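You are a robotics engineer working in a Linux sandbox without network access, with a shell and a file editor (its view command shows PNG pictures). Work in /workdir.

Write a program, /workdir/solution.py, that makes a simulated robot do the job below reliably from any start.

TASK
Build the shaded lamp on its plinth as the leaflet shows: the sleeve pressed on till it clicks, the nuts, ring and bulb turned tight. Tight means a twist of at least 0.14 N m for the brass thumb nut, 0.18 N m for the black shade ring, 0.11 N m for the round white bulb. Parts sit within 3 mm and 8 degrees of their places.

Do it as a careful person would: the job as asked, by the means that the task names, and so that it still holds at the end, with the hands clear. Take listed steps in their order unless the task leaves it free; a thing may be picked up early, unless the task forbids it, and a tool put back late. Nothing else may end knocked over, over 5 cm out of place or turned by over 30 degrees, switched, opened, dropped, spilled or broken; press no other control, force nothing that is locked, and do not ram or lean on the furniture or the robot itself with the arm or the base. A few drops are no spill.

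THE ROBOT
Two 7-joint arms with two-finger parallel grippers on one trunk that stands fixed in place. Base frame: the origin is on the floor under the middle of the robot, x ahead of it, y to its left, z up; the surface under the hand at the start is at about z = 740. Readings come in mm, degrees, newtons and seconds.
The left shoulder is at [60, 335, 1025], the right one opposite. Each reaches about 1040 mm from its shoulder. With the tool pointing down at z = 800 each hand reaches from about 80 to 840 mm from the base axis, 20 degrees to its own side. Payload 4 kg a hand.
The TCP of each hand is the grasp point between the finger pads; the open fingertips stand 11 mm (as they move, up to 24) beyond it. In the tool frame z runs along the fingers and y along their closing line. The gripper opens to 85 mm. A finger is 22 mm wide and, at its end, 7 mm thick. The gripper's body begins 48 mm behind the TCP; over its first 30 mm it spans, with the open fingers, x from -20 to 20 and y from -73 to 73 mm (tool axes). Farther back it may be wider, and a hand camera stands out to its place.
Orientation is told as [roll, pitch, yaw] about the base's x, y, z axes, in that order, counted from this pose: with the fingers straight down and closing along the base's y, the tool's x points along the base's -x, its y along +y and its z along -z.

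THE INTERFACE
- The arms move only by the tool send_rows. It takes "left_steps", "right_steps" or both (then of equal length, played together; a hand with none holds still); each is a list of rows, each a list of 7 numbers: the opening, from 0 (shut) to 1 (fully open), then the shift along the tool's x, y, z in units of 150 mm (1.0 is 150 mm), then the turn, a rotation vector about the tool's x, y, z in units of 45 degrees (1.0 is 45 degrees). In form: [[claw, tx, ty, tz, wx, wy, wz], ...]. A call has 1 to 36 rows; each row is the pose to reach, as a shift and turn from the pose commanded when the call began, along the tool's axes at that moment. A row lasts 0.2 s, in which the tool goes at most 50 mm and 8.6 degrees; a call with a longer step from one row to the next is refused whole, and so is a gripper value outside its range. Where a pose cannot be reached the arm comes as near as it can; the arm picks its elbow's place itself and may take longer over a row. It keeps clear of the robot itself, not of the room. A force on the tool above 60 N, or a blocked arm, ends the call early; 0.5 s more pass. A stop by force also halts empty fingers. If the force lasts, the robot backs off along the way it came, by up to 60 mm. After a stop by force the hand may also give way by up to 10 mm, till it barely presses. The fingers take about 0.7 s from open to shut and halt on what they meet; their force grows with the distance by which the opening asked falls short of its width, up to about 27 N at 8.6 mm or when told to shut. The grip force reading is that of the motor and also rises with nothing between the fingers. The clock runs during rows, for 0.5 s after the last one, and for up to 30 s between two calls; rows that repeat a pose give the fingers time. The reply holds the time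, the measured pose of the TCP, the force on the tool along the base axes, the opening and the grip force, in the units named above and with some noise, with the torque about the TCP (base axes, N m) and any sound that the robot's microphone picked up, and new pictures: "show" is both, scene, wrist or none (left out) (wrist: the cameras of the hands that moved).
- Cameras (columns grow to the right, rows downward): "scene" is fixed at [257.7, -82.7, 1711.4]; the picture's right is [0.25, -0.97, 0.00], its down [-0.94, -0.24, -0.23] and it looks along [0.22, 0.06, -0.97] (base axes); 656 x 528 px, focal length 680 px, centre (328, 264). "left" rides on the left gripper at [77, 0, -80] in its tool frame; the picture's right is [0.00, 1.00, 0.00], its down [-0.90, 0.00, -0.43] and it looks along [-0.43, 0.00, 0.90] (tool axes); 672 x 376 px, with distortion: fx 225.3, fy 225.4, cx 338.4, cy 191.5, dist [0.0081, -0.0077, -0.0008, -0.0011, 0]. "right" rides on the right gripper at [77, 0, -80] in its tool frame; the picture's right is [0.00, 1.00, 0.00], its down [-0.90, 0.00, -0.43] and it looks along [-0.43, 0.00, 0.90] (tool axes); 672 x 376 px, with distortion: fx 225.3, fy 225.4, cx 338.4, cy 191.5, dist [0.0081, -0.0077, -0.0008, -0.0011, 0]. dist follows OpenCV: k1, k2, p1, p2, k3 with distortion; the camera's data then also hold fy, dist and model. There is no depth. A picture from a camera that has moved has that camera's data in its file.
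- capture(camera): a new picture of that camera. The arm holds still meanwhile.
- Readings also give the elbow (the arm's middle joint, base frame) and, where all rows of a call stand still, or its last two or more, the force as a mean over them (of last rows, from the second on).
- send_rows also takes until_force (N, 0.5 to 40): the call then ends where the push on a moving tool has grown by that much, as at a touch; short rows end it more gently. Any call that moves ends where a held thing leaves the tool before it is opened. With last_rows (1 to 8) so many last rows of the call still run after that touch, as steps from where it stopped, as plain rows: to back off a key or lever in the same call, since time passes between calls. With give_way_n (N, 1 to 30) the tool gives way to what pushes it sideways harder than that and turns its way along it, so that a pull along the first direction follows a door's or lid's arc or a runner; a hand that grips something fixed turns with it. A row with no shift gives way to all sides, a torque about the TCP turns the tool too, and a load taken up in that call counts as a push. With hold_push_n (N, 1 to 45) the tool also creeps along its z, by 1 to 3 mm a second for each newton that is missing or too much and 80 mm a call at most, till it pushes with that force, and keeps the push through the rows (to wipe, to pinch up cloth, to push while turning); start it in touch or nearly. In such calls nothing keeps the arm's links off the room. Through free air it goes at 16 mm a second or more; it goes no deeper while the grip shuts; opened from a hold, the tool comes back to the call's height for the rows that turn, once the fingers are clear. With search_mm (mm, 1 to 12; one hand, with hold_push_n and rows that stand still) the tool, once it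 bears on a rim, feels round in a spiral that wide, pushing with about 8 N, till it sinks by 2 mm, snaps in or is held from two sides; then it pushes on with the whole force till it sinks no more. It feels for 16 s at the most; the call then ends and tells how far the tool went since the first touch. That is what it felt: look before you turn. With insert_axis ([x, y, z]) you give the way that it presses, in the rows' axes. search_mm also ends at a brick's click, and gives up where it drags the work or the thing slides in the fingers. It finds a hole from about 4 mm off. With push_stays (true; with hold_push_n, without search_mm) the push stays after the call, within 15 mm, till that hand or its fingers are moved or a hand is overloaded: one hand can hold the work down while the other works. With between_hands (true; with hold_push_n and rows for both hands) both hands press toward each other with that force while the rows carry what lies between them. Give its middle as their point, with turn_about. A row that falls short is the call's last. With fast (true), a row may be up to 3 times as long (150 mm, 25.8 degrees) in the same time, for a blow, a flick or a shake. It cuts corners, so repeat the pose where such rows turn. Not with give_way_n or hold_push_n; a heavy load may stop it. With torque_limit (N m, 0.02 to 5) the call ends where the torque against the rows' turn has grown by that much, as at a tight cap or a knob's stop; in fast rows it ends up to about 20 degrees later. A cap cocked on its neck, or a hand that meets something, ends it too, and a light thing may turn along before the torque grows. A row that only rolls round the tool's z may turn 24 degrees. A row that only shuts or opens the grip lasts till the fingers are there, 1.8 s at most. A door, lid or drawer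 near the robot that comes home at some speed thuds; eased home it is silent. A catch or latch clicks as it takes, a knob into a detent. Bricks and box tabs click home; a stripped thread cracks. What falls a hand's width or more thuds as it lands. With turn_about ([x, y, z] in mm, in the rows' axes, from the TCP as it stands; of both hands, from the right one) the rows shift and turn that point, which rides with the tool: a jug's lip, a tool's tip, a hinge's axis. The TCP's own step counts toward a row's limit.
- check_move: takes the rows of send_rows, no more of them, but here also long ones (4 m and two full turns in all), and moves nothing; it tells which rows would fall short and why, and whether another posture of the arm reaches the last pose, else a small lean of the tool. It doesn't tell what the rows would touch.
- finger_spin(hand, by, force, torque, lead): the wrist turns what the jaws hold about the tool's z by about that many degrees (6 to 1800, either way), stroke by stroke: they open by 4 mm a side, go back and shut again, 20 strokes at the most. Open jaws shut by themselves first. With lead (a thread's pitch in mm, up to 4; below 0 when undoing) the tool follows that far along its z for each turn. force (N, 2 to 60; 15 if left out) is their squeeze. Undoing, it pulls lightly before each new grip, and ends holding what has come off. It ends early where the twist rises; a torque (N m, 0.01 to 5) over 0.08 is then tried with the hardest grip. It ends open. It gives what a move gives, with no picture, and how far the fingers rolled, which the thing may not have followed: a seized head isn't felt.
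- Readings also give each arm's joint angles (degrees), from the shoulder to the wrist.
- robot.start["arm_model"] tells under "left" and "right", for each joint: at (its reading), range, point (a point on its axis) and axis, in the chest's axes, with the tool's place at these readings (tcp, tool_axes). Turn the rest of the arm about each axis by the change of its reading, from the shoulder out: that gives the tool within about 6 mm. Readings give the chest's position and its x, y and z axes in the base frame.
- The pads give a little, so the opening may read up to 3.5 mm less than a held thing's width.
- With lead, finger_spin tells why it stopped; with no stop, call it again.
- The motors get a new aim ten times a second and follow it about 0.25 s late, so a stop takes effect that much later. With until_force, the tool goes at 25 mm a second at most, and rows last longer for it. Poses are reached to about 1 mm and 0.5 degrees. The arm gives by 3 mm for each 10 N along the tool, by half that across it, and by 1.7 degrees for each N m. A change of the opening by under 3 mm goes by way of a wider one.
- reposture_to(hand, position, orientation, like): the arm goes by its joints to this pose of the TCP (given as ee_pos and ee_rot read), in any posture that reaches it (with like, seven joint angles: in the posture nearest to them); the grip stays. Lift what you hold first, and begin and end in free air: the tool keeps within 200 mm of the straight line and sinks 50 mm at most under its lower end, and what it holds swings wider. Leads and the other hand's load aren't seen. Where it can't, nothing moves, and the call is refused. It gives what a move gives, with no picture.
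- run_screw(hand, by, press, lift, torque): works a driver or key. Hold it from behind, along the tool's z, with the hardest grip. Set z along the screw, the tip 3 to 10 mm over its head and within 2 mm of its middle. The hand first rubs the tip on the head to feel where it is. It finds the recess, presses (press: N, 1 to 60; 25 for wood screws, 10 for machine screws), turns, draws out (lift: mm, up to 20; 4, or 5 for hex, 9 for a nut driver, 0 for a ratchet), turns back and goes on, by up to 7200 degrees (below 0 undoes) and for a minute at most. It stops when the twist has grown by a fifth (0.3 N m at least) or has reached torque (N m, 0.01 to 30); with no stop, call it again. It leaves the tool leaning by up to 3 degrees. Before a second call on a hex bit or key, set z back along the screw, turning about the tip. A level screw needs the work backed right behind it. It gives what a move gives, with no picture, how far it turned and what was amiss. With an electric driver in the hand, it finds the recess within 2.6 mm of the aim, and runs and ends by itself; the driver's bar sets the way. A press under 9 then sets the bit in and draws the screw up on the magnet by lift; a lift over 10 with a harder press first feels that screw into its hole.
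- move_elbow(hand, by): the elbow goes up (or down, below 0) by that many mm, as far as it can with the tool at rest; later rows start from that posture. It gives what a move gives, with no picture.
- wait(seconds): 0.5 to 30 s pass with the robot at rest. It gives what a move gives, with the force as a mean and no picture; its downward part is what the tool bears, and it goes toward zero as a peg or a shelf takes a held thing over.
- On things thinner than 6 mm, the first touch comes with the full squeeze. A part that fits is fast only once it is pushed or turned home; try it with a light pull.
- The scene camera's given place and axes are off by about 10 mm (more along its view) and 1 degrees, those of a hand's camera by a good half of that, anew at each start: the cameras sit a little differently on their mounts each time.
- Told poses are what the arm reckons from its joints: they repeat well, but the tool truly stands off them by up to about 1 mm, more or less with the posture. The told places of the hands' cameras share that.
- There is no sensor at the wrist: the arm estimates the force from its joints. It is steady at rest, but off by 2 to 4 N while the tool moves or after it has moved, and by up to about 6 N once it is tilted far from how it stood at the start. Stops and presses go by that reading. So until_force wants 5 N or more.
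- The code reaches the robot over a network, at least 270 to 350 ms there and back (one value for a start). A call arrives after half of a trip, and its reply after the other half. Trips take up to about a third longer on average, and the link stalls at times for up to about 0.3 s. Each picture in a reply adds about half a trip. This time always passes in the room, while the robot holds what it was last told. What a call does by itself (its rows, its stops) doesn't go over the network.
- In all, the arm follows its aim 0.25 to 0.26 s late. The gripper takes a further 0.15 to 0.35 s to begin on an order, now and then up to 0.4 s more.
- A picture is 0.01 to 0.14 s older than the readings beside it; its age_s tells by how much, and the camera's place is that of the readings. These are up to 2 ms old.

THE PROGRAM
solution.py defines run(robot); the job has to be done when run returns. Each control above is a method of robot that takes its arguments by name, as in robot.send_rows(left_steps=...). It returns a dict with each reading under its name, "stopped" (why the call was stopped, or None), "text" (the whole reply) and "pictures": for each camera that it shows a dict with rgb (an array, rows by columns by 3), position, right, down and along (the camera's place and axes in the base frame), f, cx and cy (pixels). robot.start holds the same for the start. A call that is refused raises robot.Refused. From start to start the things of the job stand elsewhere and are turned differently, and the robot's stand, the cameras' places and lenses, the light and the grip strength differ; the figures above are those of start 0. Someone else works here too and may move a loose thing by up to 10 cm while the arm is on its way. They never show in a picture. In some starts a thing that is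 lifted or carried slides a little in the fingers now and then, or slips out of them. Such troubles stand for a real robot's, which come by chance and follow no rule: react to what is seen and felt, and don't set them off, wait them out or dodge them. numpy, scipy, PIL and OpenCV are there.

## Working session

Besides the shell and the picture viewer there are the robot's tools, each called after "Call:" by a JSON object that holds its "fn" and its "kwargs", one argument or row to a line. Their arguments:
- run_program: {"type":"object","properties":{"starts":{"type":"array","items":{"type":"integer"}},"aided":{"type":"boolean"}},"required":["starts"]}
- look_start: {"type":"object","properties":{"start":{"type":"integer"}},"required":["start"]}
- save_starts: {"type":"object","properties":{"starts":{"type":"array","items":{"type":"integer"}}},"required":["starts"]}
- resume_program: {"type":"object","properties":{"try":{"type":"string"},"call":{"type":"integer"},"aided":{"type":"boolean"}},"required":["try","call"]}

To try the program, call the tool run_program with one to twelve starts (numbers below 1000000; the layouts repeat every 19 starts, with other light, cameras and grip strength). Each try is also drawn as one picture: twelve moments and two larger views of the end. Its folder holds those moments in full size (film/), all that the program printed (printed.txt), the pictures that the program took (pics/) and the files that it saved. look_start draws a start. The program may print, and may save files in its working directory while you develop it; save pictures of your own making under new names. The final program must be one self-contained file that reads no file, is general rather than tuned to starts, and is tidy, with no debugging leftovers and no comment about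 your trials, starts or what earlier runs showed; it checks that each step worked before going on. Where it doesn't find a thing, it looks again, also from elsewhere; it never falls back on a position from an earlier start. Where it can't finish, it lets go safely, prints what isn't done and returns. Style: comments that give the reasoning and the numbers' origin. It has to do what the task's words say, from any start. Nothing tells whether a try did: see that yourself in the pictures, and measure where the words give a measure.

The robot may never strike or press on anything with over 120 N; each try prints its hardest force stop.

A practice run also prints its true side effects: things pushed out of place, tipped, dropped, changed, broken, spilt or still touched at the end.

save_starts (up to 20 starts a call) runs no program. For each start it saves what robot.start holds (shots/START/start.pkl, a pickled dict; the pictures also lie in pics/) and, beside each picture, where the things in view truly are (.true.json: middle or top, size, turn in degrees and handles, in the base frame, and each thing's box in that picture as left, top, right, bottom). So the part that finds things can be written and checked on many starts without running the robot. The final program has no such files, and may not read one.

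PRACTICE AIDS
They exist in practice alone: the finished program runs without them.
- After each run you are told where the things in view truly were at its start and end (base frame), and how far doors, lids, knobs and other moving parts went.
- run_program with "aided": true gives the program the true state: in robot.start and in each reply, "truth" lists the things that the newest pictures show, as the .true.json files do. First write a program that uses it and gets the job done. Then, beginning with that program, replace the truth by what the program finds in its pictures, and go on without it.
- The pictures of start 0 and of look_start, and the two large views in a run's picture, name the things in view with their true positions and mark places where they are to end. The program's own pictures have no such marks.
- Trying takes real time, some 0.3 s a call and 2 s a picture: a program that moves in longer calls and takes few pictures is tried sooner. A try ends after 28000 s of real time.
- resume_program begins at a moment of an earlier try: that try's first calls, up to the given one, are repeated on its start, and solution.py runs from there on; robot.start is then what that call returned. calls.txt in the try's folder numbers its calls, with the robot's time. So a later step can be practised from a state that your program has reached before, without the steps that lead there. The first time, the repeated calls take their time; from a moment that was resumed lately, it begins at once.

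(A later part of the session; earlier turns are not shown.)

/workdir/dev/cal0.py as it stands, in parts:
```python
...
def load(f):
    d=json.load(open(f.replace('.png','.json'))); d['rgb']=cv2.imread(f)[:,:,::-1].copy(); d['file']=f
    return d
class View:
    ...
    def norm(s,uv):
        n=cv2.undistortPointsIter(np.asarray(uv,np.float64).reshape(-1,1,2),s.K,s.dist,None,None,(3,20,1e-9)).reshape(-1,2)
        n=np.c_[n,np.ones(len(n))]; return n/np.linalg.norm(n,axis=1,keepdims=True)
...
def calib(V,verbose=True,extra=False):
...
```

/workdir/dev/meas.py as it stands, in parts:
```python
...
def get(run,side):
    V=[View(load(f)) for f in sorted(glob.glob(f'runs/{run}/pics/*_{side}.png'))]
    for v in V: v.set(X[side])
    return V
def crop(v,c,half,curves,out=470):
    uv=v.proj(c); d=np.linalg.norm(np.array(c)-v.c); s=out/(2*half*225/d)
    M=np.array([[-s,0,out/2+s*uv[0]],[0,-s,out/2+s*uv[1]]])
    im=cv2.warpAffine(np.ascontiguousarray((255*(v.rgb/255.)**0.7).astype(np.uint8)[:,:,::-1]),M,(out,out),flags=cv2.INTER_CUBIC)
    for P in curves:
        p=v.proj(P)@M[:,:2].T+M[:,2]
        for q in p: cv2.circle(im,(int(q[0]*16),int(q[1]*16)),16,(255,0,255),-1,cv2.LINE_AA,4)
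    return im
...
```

Call:
{"fn": "run_program", "kwargs": {
  "starts": [21,23,27,29,31,36],
  "aided": true
}}

```text
start 21: the program ran to its end; ended at 94 s after 44 calls; force stops 0; side effects: none; picture: runs/006_start21/film.png
truly, at the start (base frame, mm): porcelain lamp holder middle [250.0, -93.0, 758.0], turned -111.0 degrees; contact insert middle [334.0, 138.0, 761.0], turned -99.0 degrees; enamel lamp shade middle [425.0, -285.0, 763.0], turned -90.0 degrees; brass thumb nut middle [332.0, -43.0, 758.0], turned 118.0 degrees; brass thumb nut middle [439.0, 87.0, 758.0], turned -35.0 degrees; black holder sleeve middle [300.0, 55.0, 772.0], turned -100.0 degrees; black shade ring middle [285.0, -208.0, 758.0], turned 57.0 degrees; round white bulb middle [307.0, -305.0, 791.0], turned -90.0 degrees; shaded lamp leaflet middle [658.0, -61.0, 873.0], turned -90.0 degrees; flat mains blade middle [395.0, -471.0, 766.0], turned -90.0 degrees; orange pin keeper middle [385.0, -413.0, 758.0], turned -90.0 degrees; flat mains blade middle [395.0, -509.0, 766.0], turned -90.0 degrees; night light leaflet middle [604.0, -605.0, 873.0], turned -90.0 degrees; green circuit board middle [315.0, -475.0, 766.0], turned -90.0 degrees; lamp plinth middle [425.0, -90.0, 769.0], turned -90.0 degrees; night light back shell middle [391.0, -605.0, 783.0], turned -90.0 degrees
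truly, at the end (base frame, mm): porcelain lamp holder middle [250.0, -93.0, 758.0], turned -111.0 degrees; contact insert middle [334.0, 138.0, 761.0], turned -99.0 degrees; enamel lamp shade middle [425.0, -285.0, 763.0], turned -90.0 degrees; brass thumb nut middle [332.0, -43.0, 758.0], turned 118.0 degrees; brass thumb nut middle [439.0, 87.0, 758.0], turned -35.0 degrees; black holder sleeve middle [300.0, 55.0, 772.0], turned -100.0 degrees; black shade ring middle [285.0, -208.0, 758.0], turned 57.0 degrees; round white bulb middle [307.0, -305.0, 791.0], turned -90.0 degrees; green circuit board middle [315.0, -475.0, 766.0], turned -90.0 degrees; flat mains blade middle [395.0, -509.0, 766.0], turned -90.0 degrees; flat mains blade middle [395.0, -471.0, 766.0], turned -90.0 degrees; night light back shell middle [391.0, -605.0, 783.0], turned -90.0 degrees; orange pin keeper middle [385.0, -413.0, 758.0], turned -90.0 degrees; night light work board middle [350.0, -605.0, 759.0], turned -90.0 degrees; black panda ear middle [274.0, -655.0, 763.0], turned -90.0 degrees; panda eye middle [328.0, -685.0, 761.0], turned -90.0 degrees
 -0.3, -0.3] Tz -0.01 w 85.3 ff 0.1 j7 -76.7  ['right hand out of reach, approached as far as the arm can: row 3 (row 3: joint 4 at its end (1 is at the shoulder); short by 19.0 mm and 3.0 degrees)']
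L t22/33 [314.3, 119.7, 881.5] [9.9, 20.1, 0.0] F [0.7, 1.1, 1.9] Tz 0.23 w 85.3 ff 0.1 j7 89.2  
R t22/33 [315.4, -299.9, 882.7] [-10.5, 20.0, -0.6] F [0.3, -0.6, 1.6] Tz -0.14 w 85.3 ff 0.1 j7 -114.3  
L t24/37 [324.9, 309.6, 1003.0] [0.1, 0.0, 0.2] F [0.8, 0.1, 0.7] Tz 0.04 w 85.3 ff 0.1 j7 102.1  
R t24/37 [325.4, -491.2, 1001.5] [0.3, -0.1, 0.3] F [1.1, -0.6, 0.7] Tz 0.03 w 85.3 ff 0.0 j7 -89.5  
porcelain lamp holder t30/43 [249.9, -93.0, 850.5] [0.1, -0.1, -20.3] F [-0.7, -0.3, -0.5] Tz 0.2 w 85.3 ff 0.0 j7 82.4  
porcelain lamp holder t33/46 [250.4, -93.0, 849.9] [0.0, 0.0, 60.3] F [-1.2, 2.1, 0.5] Tz 0.07 w 85.3 ff 0.1 j7 10.6  
brass thumb nut t37/51 [331.1, -43.1, 818.6] [0.0, -0.4, 60.2] F [0.3, 1.1, 0.8] Tz 0.04 w 85.3 ff 0.0 j7 18.9  
brass thumb nut t40/55 [331.9, -43.4, 819.0] [-0.3, -0.1, -20.1] F [-1.0, 2.7, -0.8] Tz -0.06 w 85.3 ff 0.0 j7 92.3  
brass thumb nut t45/61 [438.8, 87.5, 818.7] [0.3, -0.2, -19.7] F [0.5, 1.7, 0.9] Tz 0.06 w 85.3 ff 0.2 j7 110.5  
brass thumb nut t48/65 [439.6, 86.7, 819.8] [0.3, 0.2, 59.8] F [0.5, -0.7, 1.5] Tz -0.02 w 85.3 ff 0.0 j7 37.9  
contact insert t52/70 [334.5, 137.1, 824.8] [0.1, 0.3, 60.2] F [0.9, 0.6, 1.2] Tz 0.12 w 85.3 ff 0.0 j7 25.3  
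contact insert t56/74 [334.0, 138.1, 825.3] [0.3, -0.2, -20.0] F [-0.7, 1.4, 1.1] Tz 0.23 w 85.3 ff 0.0 j7 95.4  
black holder sleeve t60/78 [299.9, 55.7, 847.0] [-0.7, 0.0, -20.0] F [-1.2, 1.1, 0.6] Tz 0.08 w 85.3 ff 0.1 j7 88.7  
black holder sleeve t63/82 [300.9, 54.6, 847.9] [0.0, -0.5, 59.9] F [-0.4, 0.2, 1.0] Tz 0.11 w 85.3 ff 0.0 j7 19.8  
black shade ring t72/91 [285.2, -208.3, 859.8] [0.0, 0.0, 19.8] F [0.7, -1.4, 0.2] Tz -0.01 w 85.3 ff 0.1 j7 -98.8  
black shade ring t75/95 [284.9, -207.7, 860.8] [-0.2, 0.3, -60.0] F [0.5, -1.1, 0.7] Tz 0.0 w 85.3 ff 0.1 j7 -172.4  
round white bulb t79/100 [307.0, -304.7, 885.7] [-0.2, -0.4, -59.8] F [0.2, -0.1, 0.0] Tz 0.01 w 85.3 ff 0.1 j7 -156.4  
round white bulb t82/104 [307.6, -304.7, 886.3] [0.3, 0.2, 19.9] F [1.0, 0.2, 0.9] Tz 0.03 w 85.3 ff 0.1 j7 -90.9  
enamel lamp shade t86/109 [424.7, -285.4, 850.0] [0.1, -0.4, 20.3] F [1.2, -0.6, 0.8] Tz 0.07 w 85.3 ff 0.0 j7 -99.7  
enamel lamp shade t89/112 [424.7, -285.0, 850.4] [-0.2, 0.0, -59.9] F [1.6, -0.2, 0.6] Tz -0.14 w 85.3 ff 0.1 j7 -174.9  
wall 1798051640.972076

start 23: the program ran to its end; ended at 99 s after 44 calls; force stops 0; side effects: none; picture: runs/006_start23/film.png
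truly, at the start (base frame, mm): porcelain lamp holder middle [438.0, 322.0, 759.0], turned -180.0 degrees; contact insert middle [329.0, 37.0, 761.0], turned -88.0 degrees; enamel lamp shade middle [411.0, -116.0, 763.0], turned -170.0 degrees; brass thumb nut middle [297.0, 231.0, 758.0], turned -101.0 degrees; brass thumb nut middle [216.0, 197.0, 750.0], turned 140.0 degrees; black holder sleeve middle [310.0, 299.0, 772.0], turned 20.0 degrees; black shade ring middle [263.0, 46.0, 758.0], turned -84.0 degrees; round white bulb middle [237.0, -47.0, 779.0], turned -15.0 degrees; lamp plinth middle [425.0, 60.0, 769.0], turned -90.0 degrees; shaded lamp work board middle [375.0, 60.0, 757.0], turned -90.0 degrees; shaded lamp leaflet middle [641.0, 59.0, 873.0], turned -85.0 degrees; orange pin keeper middle [385.0, -263.0, 758.0], turned -90.0 degrees; flat mains blade middle [395.0, -321.0, 766.0], turned -90.0 degrees; green circuit board middle [315.0, -325.0, 766.0], turned -90.0 degrees; flat mains blade middle [395.0, -359.0, 766.0], turned -90.0 degrees
truly, at the end (base frame, mm): porcelain lamp holder middle [438.0, 322.0, 759.0], turned -180.0 degrees; contact insert middle [329.0, 37.0, 761.0], turned -88.0 degrees; enamel lamp shade middle [411.0, -116.0, 763.0], turned -170.0 degrees; brass thumb nut middle [297.0, 231.0, 758.0], turned -101.0 degrees; brass thumb nut middle [216.0, 197.0, 750.0], turned 140.0 degrees; black holder sleeve middle [310.0, 299.0, 772.0], turned 20.0 degrees; black shade ring middle [263.0, 46.0, 758.0], turned -84.0 degrees; round white bulb middle [237.0, -47.0, 779.0], turned -15.0 degrees; green circuit board middle [315.0, -325.0, 766.0], turned -90.0 degrees; flat mains blade middle [395.0, -359.0, 766.0],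 turned -90.0 degrees; flat mains blade middle [395.0, -321.0, 766.0], turned -90.0 degrees; night light back shell middle [391.0, -455.0, 783.0], turned -90.0 degrees; orange pin keeper middle [385.0, -263.0, 758.0], turned -90.0 degrees; night light work board middle [350.0, -455.0, 759.0], turned -90.0 degrees; black panda ear middle [274.0, -505.0, 763.0], turned -90.0 degrees; panda eye middle [328.0, -535.0, 761.0], turned -90.0 degrees
t by 39.0 mm and 6.0 degrees)']
L t20/30 [314.9, 269.5, 881.9] [10.0, 20.0, -0.1] F [0.5, -0.4, 1.3] Tz 0.09 w 85.3 ff 0.0 j7 125.8  
R t20/30 [315.6, -149.9, 881.7] [-9.9, 20.3, 0.0] F [-0.2, -0.9, 2.0] Tz -0.27 w 85.3 ff 0.1 j7 143.6  
L t24/35 [324.4, 461.0, 1002.2] [-0.3, 0.0, 0.0] F [1.5, -1.4, -0.7] Tz -0.08 w 85.3 ff 0.0 j7 159.4  
R t24/35 [324.1, -340.1, 1001.4] [0.0, -0.1, -0.3] F [-1.7, 1.6, -0.8] Tz -0.21 w 85.3 ff 0.1 j7 131.1  
porcelain lamp holder t29/41 [437.8, 322.1, 850.4] [-0.2, -0.1, -20.6] F [0.2, -0.3, 0.8] Tz 0.03 w 85.3 ff 0.1 j7 145.8  
porcelain lamp holder t34/46 [437.6, 320.8, 848.7] [0.3, -0.1, 60.1] F [0.9, -0.1, 0.6] Tz -0.04 w 85.3 ff 0.0 j7 79.7  
brass thumb nut t38/51 [297.3, 231.6, 818.7] [0.0, 0.2, 60.1] F [-0.4, 0.2, 0.8] Tz -0.02 w 85.3 ff 0.0 j7 50.6  
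brass thumb nut t41/55 [297.2, 230.5, 818.6] [0.1, 0.1, -19.9] F [0.4, -0.9, -0.4] Tz -0.11 w 85.3 ff 0.2 j7 111.1  
brass thumb nut t46/61 [217.1, 195.2, 821.1] [-0.1, 0.7, -20.4] F [-0.4, -0.2, 1.2] Tz -0.06 w 85.3 ff 0.0 j7 78.3  
brass thumb nut t48/64 [217.2, 195.5, 821.1] [-0.2, 0.8, -12.7] F [-0.7, 0.4, 0.6] Tz -0.07 w 85.3 ff 0.0 j7 71.0  ['left hand out of reach, approached as far as the arm can: row 2 (row 2: joint 4 at its end (1 is at the shoulder); short by 3.0 mm and 7.0 degrees)']
contact insert t53/69 [329.1, 37.3, 825.1] [0.0, -0.1, -20.3] F [1.3, -1.3, 1.1] Tz 0.01 w 85.3 ff 0.1 j7 92.9  
contact insert t56/74 [329.5, 37.0, 825.4] [-0.1, -0.3, 60.0] F [0.3, 0.2, 0.2] Tz 0.0 w 85.3 ff 0.0 j7 21.8  
black holder sleeve t62/80 [310.6, 300.2, 847.4] [0.0, 0.1, 59.8] F [0.4, -0.3, 0.6] Tz 0.04 w 85.3 ff 0.1 j7 49.5  
black holder sleeve t65/84 [309.8, 298.1, 846.5] [0.4, 0.0, -20.2] F [-0.2, -0.9, 0.5] Tz 0.0 w 85.3 ff 0.1 j7 114.0  
black shade ring t70/89 [262.8, 46.6, 860.0] [-0.4, 0.2, -20.1] F [0.0, -0.6, 1.4] Tz 0.0 w 85.3 ff 0.0 j7 87.1  
black shade ring t73/93 [263.0, 46.0, 860.3] [-0.2, 0.0, 60.1] F [0.1, -0.5, -0.2] Tz -0.04 w 85.3 ff 0.2 j7 21.0  
round white bulb t82/103 [237.4, -46.9, 874.2] [-0.3, -0.4, 20.2] F [0.2, 1.0, -1.5] Tz -0.12 w 85.3 ff 0.1 j7 95.8  
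round white bulb t86/107 [237.0, -47.2, 874.3] [-0.1, 0.1, -60.2] F [-0.8, -0.3, -0.6] Tz -0.09 w 85.3 ff 0.1 j7 34.4  
enamel lamp shade t92/113 [411.2, -117.1, 849.3] [-0.1, 0.1, -60.1] F [0.0, 0.6, -0.7] Tz -0.09 w 85.3 ff 0.0 j7 58.8  
enamel lamp shade t95/117 [411.1, -115.3, 850.5] [-0.1, -0.4, 20.0] F [-0.3, -0.3, -1.3] Tz -0.19 w 85.3 ff 0.1 j7 123.1  
wall 1798051645.8803973

start 27: the program ran to its end; ended at 92 s after 44 calls; force stops 0; side effects: none; picture: runs/006_start27/film.png
truly, at the start (base frame, mm): porcelain lamp holder middle [554.0, 115.0, 759.0], turned 72.0 degrees; contact insert middle [340.0, 229.0, 754.0], turned -95.0 degrees; enamel lamp shade middle [543.0, -196.0, 763.0], turned 92.0 degrees; brass thumb nut middle [333.0, 173.0, 746.0], turned 60.0 degrees; brass thumb nut middle [388.0, 116.0, 758.0], turned 32.0 degrees; black holder sleeve middle [378.0, 39.0, 772.0], turned -68.0 degrees; black shade ring middle [342.0, -288.0, 754.0], turned 178.0 degrees; round white bulb middle [418.0, -53.0, 791.0], turned 85.0 degrees; lamp plinth middle [525.0, -40.0, 769.0], turned -90.0 degrees; shaded lamp work board middle [475.0, -40.0, 757.0], turned -90.0 degrees; shaded lamp leaflet middle [728.0, -18.0, 873.0], turned -89.0 degrees; orange pin keeper middle [485.0, -363.0, 758.0], turned -90.0 degrees; flat mains blade middle [495.0, -421.0, 766.0], turned -90.0 degrees; green circuit board middle [415.0, -425.0, 766.0], turned -90.0 degrees; flat mains blade middle [495.0, -459.0, 766.0], turned -90.0 degrees
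truly, at the end (base frame, mm): porcelain lamp holder middle [554.0, 115.0, 759.0], turned 72.0 degrees; contact insert middle [340.0, 229.0, 754.0], turned -95.0 degrees; enamel lamp shade middle [543.0, -196.0, 763.0], turned 92.0 degrees; brass thumb nut middle [333.0, 173.0, 746.0], turned 60.0 degrees; brass thumb nut middle [388.0, 116.0, 758.0], turned 32.0 degrees; black holder sleeve middle [378.0, 39.0, 772.0], turned -68.0 degrees; black shade ring middle [342.0, -288.0, 754.0], turned 178.0 degrees; round white bulb middle [450.0, -153.0, 771.0], turned 59.0 degrees; green circuit board middle [415.0, -425.0, 766.0], turned -90.0 degrees; flat mains blade middle [495.0, -421.0, 766.0], turned -90.0 degrees; flat mains blade middle [495.0, -459.0, 766.0], turned -90.0 degrees; night light back shell middle [491.0, -555.0, 783.0], turned -90.0 degrees; orange pin keeper middle [485.0, -363.0, 758.0], turned -90.0 degrees; night light work board middle [450.0, -555.0, 759.0], turned -90.0 degrees; black panda ear middle [374.0, -605.0, 763.0], turned -90.0 degrees; panda eye middle [428.0, -635.0, 761.0], turned -90.0 degrees
 -15.3] F [-2.4, 0.0, -0.6] Tz 0.01 w 85.1 ff 0.1 j7 130.9  
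R t16/25 [345.3, -230.0, 882.2] [-0.4, -15.1, 14.7] F [-1.2, 0.4, -1.5] Tz -0.01 w 85.1 ff 0.1 j7 141.2  
L t19/28 [415.1, 170.2, 881.4] [9.9, 20.0, 0.2] F [-1.0, -1.8, 0.7] Tz 0.0 w 85.1 ff 0.0 j7 143.7  
R t19/28 [415.0, -249.4, 881.6] [-9.9, 20.1, 0.1] F [-2.0, -1.3, -0.4] Tz 0.13 w 85.1 ff 0.1 j7 143.4  
L t22/32 [425.0, 360.1, 1002.6] [-0.1, 0.1, 0.2] F [-1.4, -0.7, -1.6] Tz -0.17 w 85.1 ff 0.1 j7 175.5  
R t22/32 [426.0, -440.2, 1001.7] [0.2, 0.1, 0.0] F [-0.9, -0.2, -1.3] Tz -0.01 w 85.1 ff 0.2 j7 175.3  
porcelain lamp holder t26/37 [553.5, 114.8, 850.4] [-0.1, 0.1, -19.8] F [0.0, -0.8, -1.0] Tz 0.01 w 85.1 ff 0.1 j7 155.3  
porcelain lamp holder t29/41 [554.0, 114.7, 850.7] [-0.3, 0.1, 59.9] F [-1.3, 0.3, -2.4] Tz -0.1 w 85.1 ff 0.0 j7 88.6  
brass thumb nut t34/46 [333.5, 172.9, 806.7] [0.1, -0.2, 60.3] F [-2.0, -1.3, -1.0] Tz -0.14 w 85.1 ff 0.1 j7 76.1  
brass thumb nut t37/50 [333.4, 173.2, 807.4] [0.0, -0.1, -20.0] F [-0.8, -0.6, -1.9] Tz -0.18 w 85.1 ff 0.1 j7 133.6  
brass thumb nut t42/55 [387.4, 116.5, 820.1] [0.0, -0.1, -20.3] F [-0.3, -1.7, 0.0] Tz 0.01 w 85.1 ff 0.0 j7 134.8  
brass thumb nut t45/58 [388.5, 115.7, 819.3] [-0.1, 0.0, 60.3] F [-2.4, -1.0, -0.3] Tz -0.02 w 85.1 ff 0.1 j7 73.4  
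contact insert t49/63 [339.7, 229.2, 827.0] [0.7, 0.1, 60.2] F [-0.4, 0.5, -1.1] Tz -0.21 w 85.1 ff 0.1 j7 87.5  
contact insert t52/67 [340.3, 229.6, 827.1] [0.0, -0.2, -20.2] F [-0.7, -1.5, 0.4] Tz 0.03 w 85.1 ff 0.0 j7 147.6  
black holder sleeve t57/72 [377.6, 39.1, 847.9] [-0.4, 0.1, -19.6] F [-0.5, -0.2, -1.5] Tz -0.08 w 85.1 ff 0.0 j7 130.7  
black holder sleeve t60/76 [378.2, 38.6, 846.4] [0.0, -0.2, 60.0] F [-0.3, -1.2, -1.5] Tz -0.08 w 85.1 ff 0.0 j7 65.5  
round white bulb t64/81 [418.0, -52.6, 885.9] [-0.1, 0.5, 60.0] F [-0.3, -0.4, -0.4] Tz -0.01 w 85.1 ff 0.0 j7 64.6  
round white bulb t67/84 [418.5, -53.1, 885.7] [-0.1, -0.1, -20.2] F [-0.4, -0.9, -1.5] Tz -0.11 w 85.1 ff 0.0 j7 132.1  
black shade ring t76/94 [342.1, -288.0, 825.0] [0.0, -0.3, 19.8] F [-0.9, 0.4, 0.4] Tz 0.02 w 85.1 ff 0.0 j7 137.3  
black shade ring t80/98 [342.7, -287.9, 825.1] [0.1, -0.1, -60.1] F [0.0, 0.4, 0.4] Tz -0.03 w 85.1 ff 0.1 j7 77.4  
enamel lamp shade t84/103 [542.2, -196.3, 850.4] [0.3, 0.2, -60.0] F [1.5, 0.2, -2.6] Tz 0.17 w 85.1 ff 0.1 j7 80.1  
enamel lamp shade t87/108 [543.3, -196.2, 849.9] [-0.1, 0.0, 20.1] F [-0.7, 0.9, -0.4] Tz 0.02 w 85.1 ff 0.1 j7 148.3  
wall 1798051675.8975022

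start 29: the program ran to its end; ended at 98 s after 54 calls; force stops 0; side effects: none; picture: runs/006_start29/film.png
truly, at the start (base frame, mm): porcelain lamp holder middle [499.0, 209.0, 759.0], turned -45.0 degrees; contact insert middle [392.0, 89.0, 761.0], turned -118.0 degrees; enamel lamp shade middle [750.0, -78.0, 763.0], turned -45.0 degrees; brass thumb nut middle [489.0, 124.0, 758.0], turned 41.0 degrees; brass thumb nut middle [578.0, -164.0, 750.0], turned -92.0 degrees; black holder sleeve middle [488.0, 25.0, 772.0], turned -30.0 degrees; black shade ring middle [571.0, -67.0, 758.0], turned -66.0 degrees; round white bulb middle [619.0, -217.0, 779.0], turned 108.0 degrees; lamp plinth middle [612.0, 60.0, 769.0], turned -45.0 degrees; shaded lamp leaflet middle [769.0, 226.0, 873.0], turned -43.0 degrees; shaded lamp work board middle [576.0, 25.0, 757.0], turned -45.0 degrees; green circuit board middle [806.0, -290.0, 766.0], turned -45.0 degrees; orange pin keeper middle [812.0, -197.0, 758.0], turned -45.0 degrees
truly, at the end (base frame, mm): porcelain lamp holder middle [499.0, 209.0, 759.0], turned -45.0 degrees; contact insert middle [392.0, 89.0, 761.0], turned -118.0 degrees; enamel lamp shade middle [750.0, -78.0, 763.0], turned -45.0 degrees; brass thumb nut middle [489.0, 124.0, 758.0], turned 41.0 degrees; brass thumb nut middle [578.0, -164.0, 750.0], turned -92.0 degrees; black holder sleeve middle [488.0, 25.0, 772.0], turned -30.0 degrees; black shade ring middle [571.0, -67.0, 758.0], turned -66.0 degrees; round white bulb middle [619.0, -217.0, 779.0], turned 108.0 degrees; orange pin keeper middle [812.0, -197.0, 758.0], turned -45.0 degrees; flat mains blade middle [860.0, -231.0, 766.0], turned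 -45.0 degrees; lamp plinth middle [612.0, 60.0, 769.0], turned -45.0 degrees; shaded lamp work board middle [576.0, 25.0, 757.0], turned -45.0 degrees; green circuit board middle [806.0, -290.0, 766.0], turned -45.0 degrees; flat mains blade middle [887.0, -257.0, 766.0], turned -45.0 degrees; shaded lamp leaflet middle [769.0, 226.0, 873.0], turned -43.0 degrees; night light back shell middle [952.0, -328.0, 783.0], turned -45.0 degrees
 
brass thumb nut t30/47 [488.8, 124.6, 819.6] [-0.2, 0.3, 105.2] F [-0.4, 2.1, 0.1] Tz 0.08 w 85.1 ff 0.1 j7 40.4  
brass thumb nut t33/51 [489.6, 123.6, 819.2] [-0.1, 0.0, 25.2] F [-1.5, 2.1, 1.0] Tz -0.09 w 85.1 ff 0.2 j7 104.5  
contact insert t37/56 [391.6, 88.8, 824.1] [0.1, 0.3, 25.0] F [-0.3, 0.7, 0.2] Tz 0.04 w 85.1 ff 0.0 j7 92.2  
contact insert t41/60 [392.4, 88.9, 825.2] [-0.2, 0.0, 105.0] F [-0.3, 2.1, -0.5] Tz -0.08 w 85.1 ff 0.0 j7 29.6  
black holder sleeve t45/65 [487.7, 25.5, 848.3] [-0.1, 0.0, 104.9] F [-1.3, 1.6, 0.1] Tz 0.12 w 85.1 ff 0.1 j7 33.0  
black holder sleeve t48/69 [488.4, 24.8, 847.0] [0.0, 0.3, 25.2] F [-0.9, 2.6, 0.0] Tz 0.06 w 85.1 ff 0.0 j7 99.4  
lamp plinth t52/74 [611.7, 60.4, 842.8] [0.4, -0.1, 25.3] F [-0.5, 2.5, -0.8] Tz -0.06 w 85.1 ff 0.0 j7 112.7  
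lamp plinth t55/77 [612.0, 59.0, 842.7] [-0.2, 0.2, 104.9] F [0.1, 1.3, 0.0] Tz -0.07 w 85.1 ff 0.1 j7 42.3  
brass thumb nut t62/86 [618.6, -188.6, 877.3] [0.1, -5.3, 55.2] F [-0.3, -0.4, -0.9] Tz -0.01 w 85.1 ff 0.1 j7 175.4  ['right hand out of reach, approached as far as the arm can: row 1 (row 1: joint 7 at its end (1 is at the shoulder); short by 20.0 mm and 5.0 degrees)']
brass thumb nut t68/92 [578.1, -164.4, 859.2] [0.4, 0.1, -15.1] F [-1.3, -0.4, 0.0] Tz -0.05 w 85.1 ff 0.0 j7 98.9  
black shade ring t72/97 [570.8, -67.0, 819.6] [-0.1, -0.1, -14.7] F [0.6, 1.2, -0.2] Tz -0.02 w 85.1 ff 0.0 j7 93.5  
black shade ring t75/100 [571.1, -67.1, 819.9] [0.4, -0.1, 64.6] F [0.0, 1.5, 1.4] Tz -0.05 w 85.1 ff 0.2 j7 172.8  
round white bulb t78/105 [580.6, -100.2, 866.4] [0.3, -0.1, 64.5] F [-0.1, 1.4, 1.2] Tz 0.02 w 85.1 ff 0.0 j7 175.4  ['right hand out of reach, approached as far as the arm can: row 1 (row 1: joint 7 at its end (1 is at the shoulder); short by 29.0 mm and 0.0 degrees)']
round white bulb t84/111 [619.2, -216.7, 874.1] [-0.1, 0.0, -14.8] F [-1.7, 0.7, 1.0] Tz -0.08 w 85.1 ff 0.0 j7 110.1  
enamel lamp shade t88/116 [741.5, -85.6, 861.4] [0.4, -0.5, -15.3] F [0.9, 0.3, -1.2] Tz -0.01 w 85.1 ff 0.1 j7 143.4  ['right hand out of reach, approached as far as the arm can: row 1 (row 1: joint 4 at its end (1 is at the shoulder); short by 16.0 mm and 1.0 degrees)']
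enamel lamp shade t95/124 [741.8, -82.3, 862.4] [0.2, -1.0, 17.7] F [1.3, -0.1, 1.4] Tz -0.21 w 85.1 ff 0.1 j7 175.0  ['right hand out of reach, approached as far as the arm can: row 2 (row 2: joint 4, 7 at its end (1 is at the shoulder); short by 3.0 mm and 8.0 degrees)']
wall 1798051652.097196

start 31: the program ran to its end; ended at 93 s after 44 calls; force stops 0; side effects: none; picture: runs/006_start31/film.png
truly, at the start (base frame, mm): porcelain lamp holder middle [432.0, 262.0, 759.0], turned -95.0 degrees; contact insert middle [279.0, 79.0, 761.0], turned -58.0 degrees; enamel lamp shade middle [425.0, -108.0, 763.0], turned -15.0 degrees; brass thumb nut middle [292.0, 307.0, 758.0], turned -117.0 degrees; brass thumb nut middle [230.0, -13.0, 746.0], turned -172.0 degrees; black holder sleeve middle [233.0, 260.0, 766.0], turned -90.0 degrees; black shade ring middle [310.0, -55.0, 758.0], turned -90.0 degrees; round white bulb middle [235.0, -155.0, 779.0], turned 89.0 degrees; orange pin keeper middle [385.0, -263.0, 758.0], turned -90.0 degrees; flat mains blade middle [395.0, -321.0, 766.0], turned -90.0 degrees; flat mains blade middle [395.0, -359.0, 766.0], turned -90.0 degrees; lamp plinth middle [425.0, 60.0, 769.0], turned -90.0 degrees; shaded lamp leaflet middle [646.0, 39.0, 873.0], turned -95.0 degrees; night light leaflet middle [604.0, -455.0, 873.0], turned -90.0 degrees; green circuit board middle [315.0, -325.0, 766.0], turned -90.0 degrees; shaded lamp work board middle [375.0, 60.0, 757.0], turned -90.0 degrees
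truly, at the end (base frame, mm): porcelain lamp holder middle [432.0, 262.0, 759.0], turned -95.0 degrees; contact insert middle [279.0, 79.0, 761.0], turned -58.0 degrees; enamel lamp shade middle [425.0, -108.0, 763.0], turned -15.0 degrees; brass thumb nut middle [292.0, 307.0, 758.0], turned -117.0 degrees; brass thumb nut middle [230.0, -13.0, 746.0], turned -172.0 degrees; black holder sleeve middle [233.0, 260.0, 766.0], turned -90.0 degrees; black shade ring middle [310.0, -55.0, 758.0], turned -90.0 degrees; round white bulb middle [235.0, -155.0, 779.0], turned 89.0 degrees; orange pin keeper middle [385.0, -263.0, 758.0], turned -90.0 degrees; flat mains blade middle [395.0, -321.0, 766.0], turned -90.0 degrees; green circuit board middle [315.0, -325.0, 766.0], turned -90.0 degrees; flat mains blade middle [395.0, -359.0, 766.0], turned -90.0 degrees; night light back shell middle [391.0, -455.0, 783.0], turned -90.0 degrees; night light work board middle [350.0, -455.0, 759.0], turned -90.0 degrees; lamp plinth middle [425.0, 60.0, 769.0], turned -90.0 degrees; shaded lamp work board middle [375.0, 60.0, 757.0], turned -90.0 degrees
.3, 882.2] [-10.0, 19.8, 0.0] F [0.1, -0.2, -0.3] Tz -0.04 w 85.2 ff 0.1 j7 121.8  
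L t24/35 [324.5, 460.5, 1001.9] [-0.1, 0.0, -0.1] F [0.0, -1.3, -1.6] Tz -0.01 w 85.2 ff 0.1 j7 156.6  
R t24/35 [325.4, -339.6, 1001.8] [-0.3, 0.1, 0.0] F [-0.1, -0.7, -0.5] Tz -0.08 w 85.2 ff 0.1 j7 175.1  
porcelain lamp holder t28/40 [431.5, 263.3, 850.0] [0.0, -0.3, -20.2] F [0.7, -1.2, -1.7] Tz 0.13 w 85.2 ff 0.0 j7 136.3  
porcelain lamp holder t32/44 [432.2, 261.9, 850.0] [0.0, 0.4, 60.2] F [0.6, -1.7, -1.3] Tz -0.07 w 85.2 ff 0.1 j7 71.3  
brass thumb nut t36/49 [292.1, 306.6, 819.4] [0.2, 0.3, 59.8] F [1.1, -1.5, -0.6] Tz 0.12 w 85.2 ff 0.1 j7 65.5  
brass thumb nut t40/53 [292.2, 307.7, 818.8] [0.0, -0.1, -20.1] F [0.7, -2.3, -1.6] Tz 0.1 w 85.2 ff 0.0 j7 125.2  
contact insert t44/58 [279.6, 80.0, 824.7] [-0.5, -0.1, -19.9] F [0.5, -1.2, -1.0] Tz 0.06 w 85.2 ff 0.0 j7 99.4  
contact insert t47/62 [279.1, 78.3, 824.8] [0.1, 0.0, 59.6] F [1.2, -0.3, -1.3] Tz 0.03 w 85.2 ff 0.1 j7 37.6  
black holder sleeve t52/68 [233.4, 260.0, 857.3] [0.3, -0.1, 60.1] F [0.4, -1.7, -0.6] Tz 0.18 w 85.2 ff 0.0 j7 63.2  ['left hand out of reach, approached as far as the arm can: row 1 (row 1: joint 4 at its end (1 is at the shoulder); short by 9.0 mm and 0.0 degrees)']
black holder sleeve t55/72 [234.7, 259.2, 852.8] [0.1, 0.1, 9.2] F [0.5, -1.2, -2.2] Tz 0.05 w 85.2 ff 0.0 j7 83.7  ['left hand out of reach, approached as far as the arm can: row 8 (row 8: joint 4 at its end (1 is at the shoulder); short by 3.0 mm and 7.0 degrees)']
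brass thumb nut t64/81 [230.7, -12.9, 806.9] [0.2, 0.0, 19.9] F [0.7, -0.8, -0.3] Tz 0.18 w 85.2 ff 0.0 j7 173.7  
brass thumb nut t67/85 [229.9, -12.6, 807.3] [0.1, 0.0, -60.0] F [0.1, 0.0, 0.0] Tz -0.13 w 85.2 ff 0.0 j7 106.6  
black shade ring t71/90 [310.0, -55.5, 820.7] [-0.1, -0.2, -60.3] F [0.3, -0.8, -1.2] Tz 0.08 w 85.2 ff 0.0 j7 117.8  
black shade ring t74/94 [310.0, -54.5, 820.2] [0.0, -0.3, 20.2] F [-0.1, -0.3, -0.8] Tz -0.09 w 85.2 ff 0.0 j7 175.5  
round white bulb t79/99 [235.4, -155.1, 874.6] [-0.2, 0.2, 20.1] F [-0.4, 0.4, -0.9] Tz -0.1 w 85.2 ff 0.0 j7 172.1  
round white bulb t82/103 [234.9, -155.3, 873.4] [-0.1, -0.2, -60.4] F [-0.4, -0.6, -0.3] Tz -0.05 w 85.2 ff 0.2 j7 99.1  
enamel lamp shade t86/109 [423.7, -108.4, 850.1] [0.0, -0.2, -60.2] F [0.6, 0.2, 0.0] Tz 0.2 w 85.2 ff 0.0 j7 118.4  
enamel lamp shade t90/113 [426.0, -107.9, 850.2] [0.2, 0.0, 20.1] F [-0.1, 0.4, -0.8] Tz -0.1 w 85.2 ff 0.0 j7 176.0  
wall 1798051679.016179

start 36: the program ran to its end; ended at 98 s after 44 calls; force stops 0; side effects: none; picture: runs/006_start36/film.png
truly, at the start (base frame, mm): porcelain lamp holder middle [474.0, 138.0, 759.0], turned 86.0 degrees; contact insert middle [409.0, 218.0, 761.0], turned 149.0 degrees; enamel lamp shade middle [436.0, -217.0, 763.0], turned -81.0 degrees; brass thumb nut middle [241.0, 22.0, 750.0], turned 83.0 degrees; brass thumb nut middle [241.0, 200.0, 748.0], turned 37.0 degrees; black holder sleeve middle [231.0, 121.0, 765.0], turned 86.0 degrees; black shade ring middle [243.0, -139.0, 755.0], turned 68.0 degrees; round white bulb middle [235.0, -254.0, 779.0], turned -125.0 degrees; lamp plinth middle [425.0, -40.0, 769.0], turned -90.0 degrees; shaded lamp leaflet middle [644.0, -20.0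, 873.0], turned -93.0 degrees; shaded lamp work board middle [375.0, -40.0, 757.0], turned -90.0 degrees; orange pin keeper middle [385.0, -363.0, 758.0], turned -90.0 degrees; flat mains blade middle [395.0, -421.0, 766.0], turned -90.0 degrees; green circuit board middle [315.0, -425.0, 766.0], turned -90.0 degrees; flat mains blade middle [395.0, -459.0, 766.0], turned -90.0 degrees
truly, at the end (base frame, mm): porcelain lamp holder middle [474.0, 138.0, 759.0], turned 86.0 degrees; contact insert middle [409.0, 218.0, 761.0], turned 149.0 degrees; enamel lamp shade middle [436.0, -217.0, 763.0], turned -81.0 degrees; brass thumb nut middle [241.0, 22.0, 750.0], turned 83.0 degrees; brass thumb nut middle [241.0, 200.0, 748.0], turned 37.0 degrees; black holder sleeve middle [231.0, 121.0, 765.0], turned 86.0 degrees; black shade ring middle [243.0, -139.0, 755.0], turned 68.0 degrees; round white bulb middle [235.0, -254.0, 779.0], turned -125.0 degrees; green circuit board middle [315.0, -425.0, 766.0], turned -90.0 degrees; flat mains blade middle [395.0, -459.0, 766.0], turned -90.0 degrees; flat mains blade middle [395.0, -421.0, 766.0], turned -90.0 degrees; night light back shell middle [391.0, -555.0, 783.0], turned -90.0 degrees; orange pin keeper middle [385.0, -363.0, 758.0], turned -90.0 degrees; night light work board middle [350.0, -555.0, 759.0], turned -90.0 degrees; black panda ear middle [274.0, -605.0, 763.0], turned -90.0 degrees; panda eye middle [328.0, -635.0, 761.0], turned -90.0 degrees
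0.3] Tz 0.04 w 85.1 ff 0.1 j7 142.2  ['right hand out of reach, approached as far as the arm can: row 4 (row 4: joint 4 at its end (1 is at the shoulder); short by 35.0 mm and 6.0 degrees)']
L t20/30 [315.4, 169.9, 882.0] [9.7, 20.1, -0.3] F [-0.2, 0.6, -0.4] Tz 0.2 w 85.1 ff 0.0 j7 138.9  
R t20/30 [315.0, -250.2, 881.7] [-10.1, 19.7, 0.2] F [-0.3, 0.6, -0.2] Tz 0.21 w 85.1 ff 0.0 j7 128.8  
L t25/36 [324.1, 359.5, 1002.4] [-0.1, -0.1, 0.5] F [-0.1, -1.0, -0.9] Tz 0.23 w 85.1 ff 0.1 j7 173.8  
R t25/36 [324.2, -440.6, 1001.6] [0.1, 0.2, -0.2] F [-0.5, 0.1, -0.2] Tz -0.03 w 85.1 ff 0.1 j7 175.6  
porcelain lamp holder t30/41 [474.0, 137.9, 851.1] [0.1, 0.0, -20.1] F [-0.4, -0.8, 0.4] Tz 0.12 w 85.1 ff 0.1 j7 135.5  
porcelain lamp holder t34/45 [473.9, 137.8, 850.1] [-0.1, 0.0, 60.0] F [-0.1, -0.1, -1.9] Tz 0.05 w 85.1 ff 0.1 j7 69.4  
brass thumb nut t39/51 [241.1, 22.0, 820.8] [0.1, -0.1, 59.9] F [0.4, 0.3, -1.0] Tz 0.14 w 85.1 ff 0.1 j7 30.2  
brass thumb nut t42/54 [241.2, 22.3, 819.7] [-0.3, 0.0, -19.6] F [1.2, -0.3, -1.2] Tz 0.06 w 85.1 ff 0.0 j7 91.1  
brass thumb nut t46/60 [242.1, 200.3, 817.1] [0.3, 0.3, -20.0] F [1.1, -0.2, 0.5] Tz 0.13 w 85.1 ff 0.1 j7 102.0  
brass thumb nut t50/64 [240.3, 199.7, 817.3] [-0.5, 0.2, 60.1] F [0.6, 0.1, -0.6] Tz 0.1 w 85.1 ff 0.1 j7 42.8  
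contact insert t55/70 [408.6, 218.7, 825.2] [0.3, 0.1, 59.9] F [0.8, -0.8, 0.2] Tz 0.11 w 85.1 ff 0.0 j7 67.9  
contact insert t58/74 [409.9, 217.8, 825.0] [-0.2, 0.0, -19.9] F [0.8, -0.5, -1.4] Tz -0.01 w 85.1 ff 0.2 j7 131.6  
black holder sleeve t63/79 [230.9, 120.4, 848.3] [0.1, 0.2, -20.1] F [1.3, -0.9, 0.1] Tz 0.12 w 85.1 ff 0.1 j7 100.9  
black holder sleeve t66/83 [230.8, 121.3, 848.3] [0.0, 0.2, 60.1] F [0.8, 0.4, -1.6] Tz -0.14 w 85.1 ff 0.1 j7 41.4  
black shade ring t76/93 [243.0, -138.3, 829.8] [0.2, -0.1, 20.0] F [0.4, 0.1, 0.6] Tz 0.11 w 85.1 ff 0.1 j7 103.2  
black shade ring t79/97 [243.9, -139.5, 828.2] [-0.2, -0.2, -60.2] F [-0.2, 0.1, 1.4] Tz 0.22 w 85.1 ff 0.1 j7 43.7  
round white bulb t83/102 [235.7, -254.3, 873.8] [0.0, -0.1, -60.0] F [0.6, -0.9, 0.1] Tz 0.04 w 85.1 ff 0.0 j7 89.7  
round white bulb t86/105 [234.7, -254.3, 874.1] [0.1, -0.1, 20.2] F [1.2, -2.0, 0.5] Tz 0.0 w 85.1 ff 0.0 j7 164.2  
enamel lamp shade t91/110 [435.9, -217.1, 851.1] [-0.4, -0.1, 20.0] F [-0.9, -0.1, 0.5] Tz 0.2 w 85.1 ff 0.1 j7 150.8  
enamel lamp shade t94/113 [435.8, -216.8, 850.0] [0.4, 0.2, -60.1] F [0.4, -0.2, 1.7] Tz 0.1 w 85.1 ff 0.1 j7 88.0  
wall 1798051642.0465734
```

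```bash
cd /workdir; for d in $(ls -d runs/* | tail -6); do echo $d; grep wall $d/printed.txt; grep -c "out of reach" $d/printed.txt; done
```

```text
runs/006_start21
wall 1798051525.1562743
wall 1798051640.972076
4
runs/006_start23
wall 1798051525.1515546
wall 1798051645.8803973
3
runs/006_start27
wall 1798051562.9169292
wall 1798051675.8975022
0
runs/006_start29
wall 1798051525.3404293
wall 1798051652.097196
18
runs/006_start31
wall 1798051562.6427352
wall 1798051679.016179
4
runs/006_start36
wall 1798051525.3006198
wall 1798051642.0465734
2
```

```bash
cd /workdir
python3 -c "
import pickle
for i in range(19):
    s=pickle.load(open(f'shots/{i}/start.pkl','rb'))
    print(i,[round(x) for x in s['left_joint angles']],[round(x) for x in s['right_joint angles']],s['left_ee_rot'],s['right_ee_rot'])
"
python3 -c "
import cv2,numpy as np,glob
fs=sorted(glob.glob('runs/006_start27/pics/*_left.png'))[-6:]+sorted(glob.glob('runs/006_start27/pics/*_right.png'))[-4:]
fs=[fs[k] for k in (2,3,4,5,6,8)]
ims=[cv2.resize(cv2.rotate(cv2.imread(f),cv2.ROTATE_180),None,fx=0.8,fy=0.8,interpolation=cv2.INTER_AREA) for f in fs]
cv2.imwrite('w/parts.png',np.vstack([np.hstack(ims[:3]),np.hstack(ims[3:])]))
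"
```

```text
0 [-2, 22, -44, 84, 15, 80, 138] [-25, 30, -57, 90, 26, 74, 145] [-0.1, 0.1, 0.0] [0.0, -0.1, 0.0]
1 [0, 33, -38, 77, 20, 76, 142] [-26, 19, -63, 87, 16, 85, 142] [0.0, 0.0, 0.0] [0.2, 0.1, -0.1]
2 [41, 19, -4, 86, 1, 75, 135] [118, -37, 77, 91, 36, 97, 141] [-0.1, -0.1, 0.0] [0.0, -0.1, -0.1]
3 [-40, 37, -89, 80, 37, 97, 136] [17, 26, -24, 82, 11, 74, 137] [-0.2, -0.1, 0.3] [0.0, 0.0, 0.1]
4 [24, 28, 57, 81, -23, 84, -148] [43, 16, 0, 79, 0, 86, 137] [0.0, 0.0, 0.1] [0.1, 0.0, 0.0]
5 [-1, 31, -39, 75, 19, 80, 144] [-35, 33, -72, 90, 32, 80, 140] [0.0, 0.0, 0.0] [0.0, -0.1, 0.0]
6 [-28, 31, -63, 88, 28, 79, 143] [-1, 33, -41, 75, 22, 79, 141] [0.0, -0.1, -0.1] [-0.1, -0.1, 0.1]
7 [-22, 10, -46, 90, 7, 84, 156] [-1, 19, -38, 86, 12, 79, 142] [0.0, -0.1, 0.1] [0.0, 0.0, 0.0]
8 [-4, 34, -46, 76, 24, 80, 139] [-33, 35, -71, 91, 34, 78, 138] [0.0, 0.0, 0.1] [0.0, 0.0, 0.1]
9 [-17, 24, -41, 89, 16, 73, 153] [-1, 20, -40, 82, 13, 83, 141] [0.0, 0.0, 0.0] [0.0, 0.0, 0.0]
10 [-10, 28, -40, 85, 18, 74, 148] [-12, 31, -47, 85, 23, 74, 143] [0.1, -0.1, 0.0] [0.0, 0.1, 0.0]
11 [6, 30, 46, 75, -21, 84, -142] [44, 20, -1, 86, 0, 74, 135] [0.0, 0.0, 0.0] [-0.1, -0.1, 0.1]
12 [-13, 22, -36, 85, 13, 77, 156] [2, 34, -37, 76, 20, 77, 141] [-0.1, 0.1, 0.1] [0.0, 0.1, 0.1]
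13 [-48, 32, -83, 90, 32, 86, 144] [-8, 28, -41, 78, 18, 81, 147] [0.0, 0.0, 0.1] [0.0, 0.0, 0.0]
14 [-1, 12, -28, 85, 6, 85, 153] [-26, 32, -62, 86, 28, 79, 142] [0.0, -0.1, 0.1] [0.0, -0.1, 0.0]
15 [14, 21, -24, 79, 8, 82, 143] [-33, 33, -68, 92, 32, 76, 141] [0.0, 0.0, 0.0] [0.0, -0.1, 0.1]
16 [-13, 19, -31, 88, 10, 75, 161] [-15, 29, -50, 78, 22, 83, 146] [0.0, -0.1, 0.1] [0.1, -0.1, 0.0]
17 [6, 19, -32, 77, 10, 87, 144] [-21, 18, -59, 85, 16, 86, 142] [-0.1, -0.1, 0.0] [0.0, -0.1, -0.1]
18 [-4, 30, -39, 77, 18, 80, 146] [-35, 33, -72, 89, 31, 82, 141] [0.0, 0.0, 0.0] [0.0, 0.0, 0.1]
```

View /workdir/w/parts.png

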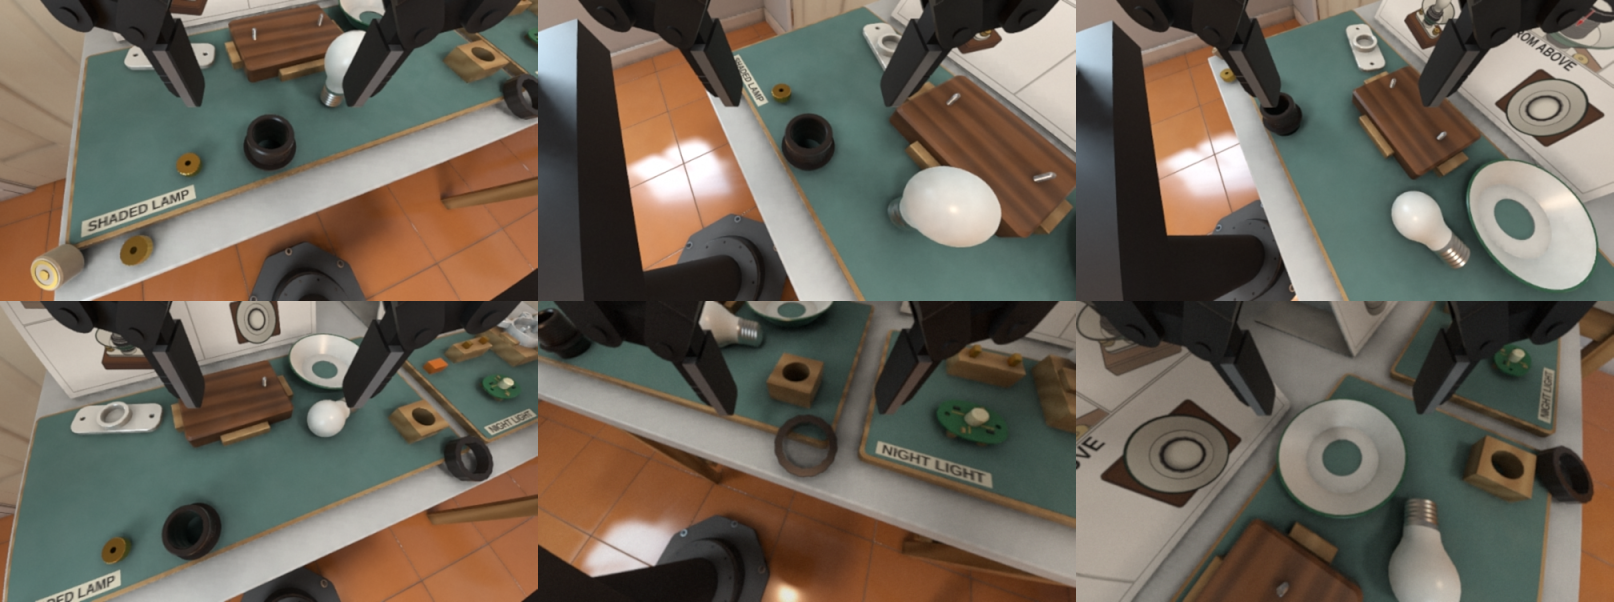

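```bash
cd /workdir; cat > dev/data0.py <<'EOF'
import sys; sys.path.insert(0,'dev')
from meas import *
import pickle
out=[]
for s in (21,23,27,29,31,36):
    run=f'runs/006_start{s}'
    T=json.load(open(run+'/truth.json'))
    VV={}
    for side in ('left','right'):
        V=[View(load(f)) for f in sorted(glob.glob(f'{run}/pics/*_{side}.png'))]
        print(s,side,end=' '); calib(V[:8]); print('        ',end=' '); x=calib(V); VV[side]=V
    for t in T:
        if t.get('tilt') or (t['name'] in('brass thumb nut','round white bulb') and t['centre'][2] in (746,779)):
            c=np.array(t['centre']); al=[v for side in VV for v in VV[side][8:]]
            def tcp(v): return v.c0+v.A0@np.array([0,35,105])
            al.sort(key=lambda v:np.linalg.norm((tcp(v)-c)[:2]))
            ims=[crop(v,c,max(t['size'])*0.5+12,[],190) for v in al[:2]]
            im=np.hstack(ims); cv2.putText(im,f"{s} T{t['tilt']}",(3,14),0,0.5,(255,0,255),1); out.append(im)
while len(out)%5: out.append(np.zeros_like(out[0]))
cv2.imwrite('w/m.png',np.vstack([np.hstack(out[i:i+5]) for i in range(0,len(out),5)]))
EOF
python3 dev/data0.py
```

```text
21 left 1024 x [-0.6  -5.89  1.88 -0.4  -0.14  0.15] mad 0.208 sd [0.15 0.19 0.19 0.03 0.03 0.02]
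         3509 x [ 0.12 -4.86  1.99 -0.27 -0.2   0.22] mad 0.24 sd [0.04 0.07 0.09 0.01 0.01 0.01]
21 right 1137 x [ 0.16  1.25  5.88  0.17 -0.27 -0.47] mad 0.222 sd [0.15 0.15 0.24 0.02 0.03 0.02]
         2732 x [ 0.18  1.08  6.17  0.17 -0.27 -0.48] mad 0.256 sd [0.08 0.1  0.13 0.02 0.02 0.01]
23 left 1051 x [ 0.1  -0.87 12.29 -0.2   0.14 -0.6 ] mad 0.21 sd [0.14 0.15 0.21 0.03 0.03 0.02]
         3865 x [-0.82 -1.11 12.13 -0.24  0.29 -0.71] mad 0.299 sd [0.04 0.07 0.09 0.01 0.01 0.01]
23 right 1445 x [ 7.84  0.75  3.56  0.19  0.85 -0.06] mad 0.22 sd [0.12 0.14 0.2  0.02 0.02 0.02]
         2305 x [ 7.92  0.72  3.8   0.22  0.86 -0.08] mad 0.25 sd [0.09 0.11 0.15 0.02 0.02 0.01]
27 left 1225 x [ 5.39 -1.7   6.31 -0.44 -0.31  0.02] mad 0.16 sd [0.12 0.12 0.16 0.02 0.02 0.02]
         4208 x [ 4.96 -2.1   6.79 -0.5  -0.24 -0.05] mad 0.217 sd [0.04 0.06 0.09 0.01 0.01 0.01]
27 right 1440 x [ 1.58  3.24  5.87  0.02 -0.15  0.35] mad 0.198 sd [0.16 0.13 0.21 0.03 0.03 0.04]
         1947 x [ 1.35  3.27  5.47 -0.02 -0.13  0.41] mad 0.215 sd [0.1  0.1  0.16 0.02 0.02 0.02]
29 left 1821 x [ 0.81  1.18  0.93 -0.22  0.36 -0.44] mad 0.22 sd [0.2  0.36 0.49 0.04 0.03 0.02]
         4305 x [ 1.16  1.38  1.94 -0.12  0.31 -0.36] mad 0.256 sd [0.05 0.12 0.2  0.01 0.01 0.01]
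29 right 1498 x [ 0.02 -2.59 -1.69  0.09 -0.01 -0.46] mad 0.175 sd [0.3  0.34 0.52 0.03 0.03 0.04]
         3892 x [-0.17 -3.59  0.23  0.01  0.02 -0.33] mad 0.225 sd [0.08 0.16 0.23 0.02 0.01 0.01]
31 left 923 x [ 3.2  -2.46 -5.7  -0.28 -0.66 -0.12] mad 0.26 sd [0.18 0.21 0.23 0.03 0.03 0.03]
         2425 x [ 3.09 -3.03 -5.49 -0.38 -0.65 -0.18] mad 0.288 sd [0.07 0.1  0.12 0.02 0.01 0.01]
31 right 1300 x [ 1.    0.12 17.87 -0.24  0.14 -0.74] mad 0.279 sd [0.16 0.16 0.25 0.02 0.03 0.02]
         2444 x [ 1.06  0.79 17.43 -0.15  0.11 -0.57] mad 0.364 sd [0.09 0.11 0.15 0.02 0.02 0.02]
36 left 1097 x [-1.84 -0.68  8.26 -0.18 -0.74 -0.23] mad 0.248 sd [0.18 0.17 0.2  0.03 0.03 0.02]
         3043 x [-1.86 -1.26  7.26 -0.3  -0.74 -0.28] mad 0.288 sd [0.06 0.08 0.11 0.01 0.01 0.01]
36 right 1232 x [ 3.04 -1.16  4.24  0.43  0.81 -0.02] mad 0.185 sd [0.15 0.14 0.19 0.02 0.03 0.02]
         2024 x [ 2.73 -1.26  4.29  0.42  0.85 -0.02] mad 0.235 sd [0.11 0.11 0.16 0.02 0.02 0.02]
```

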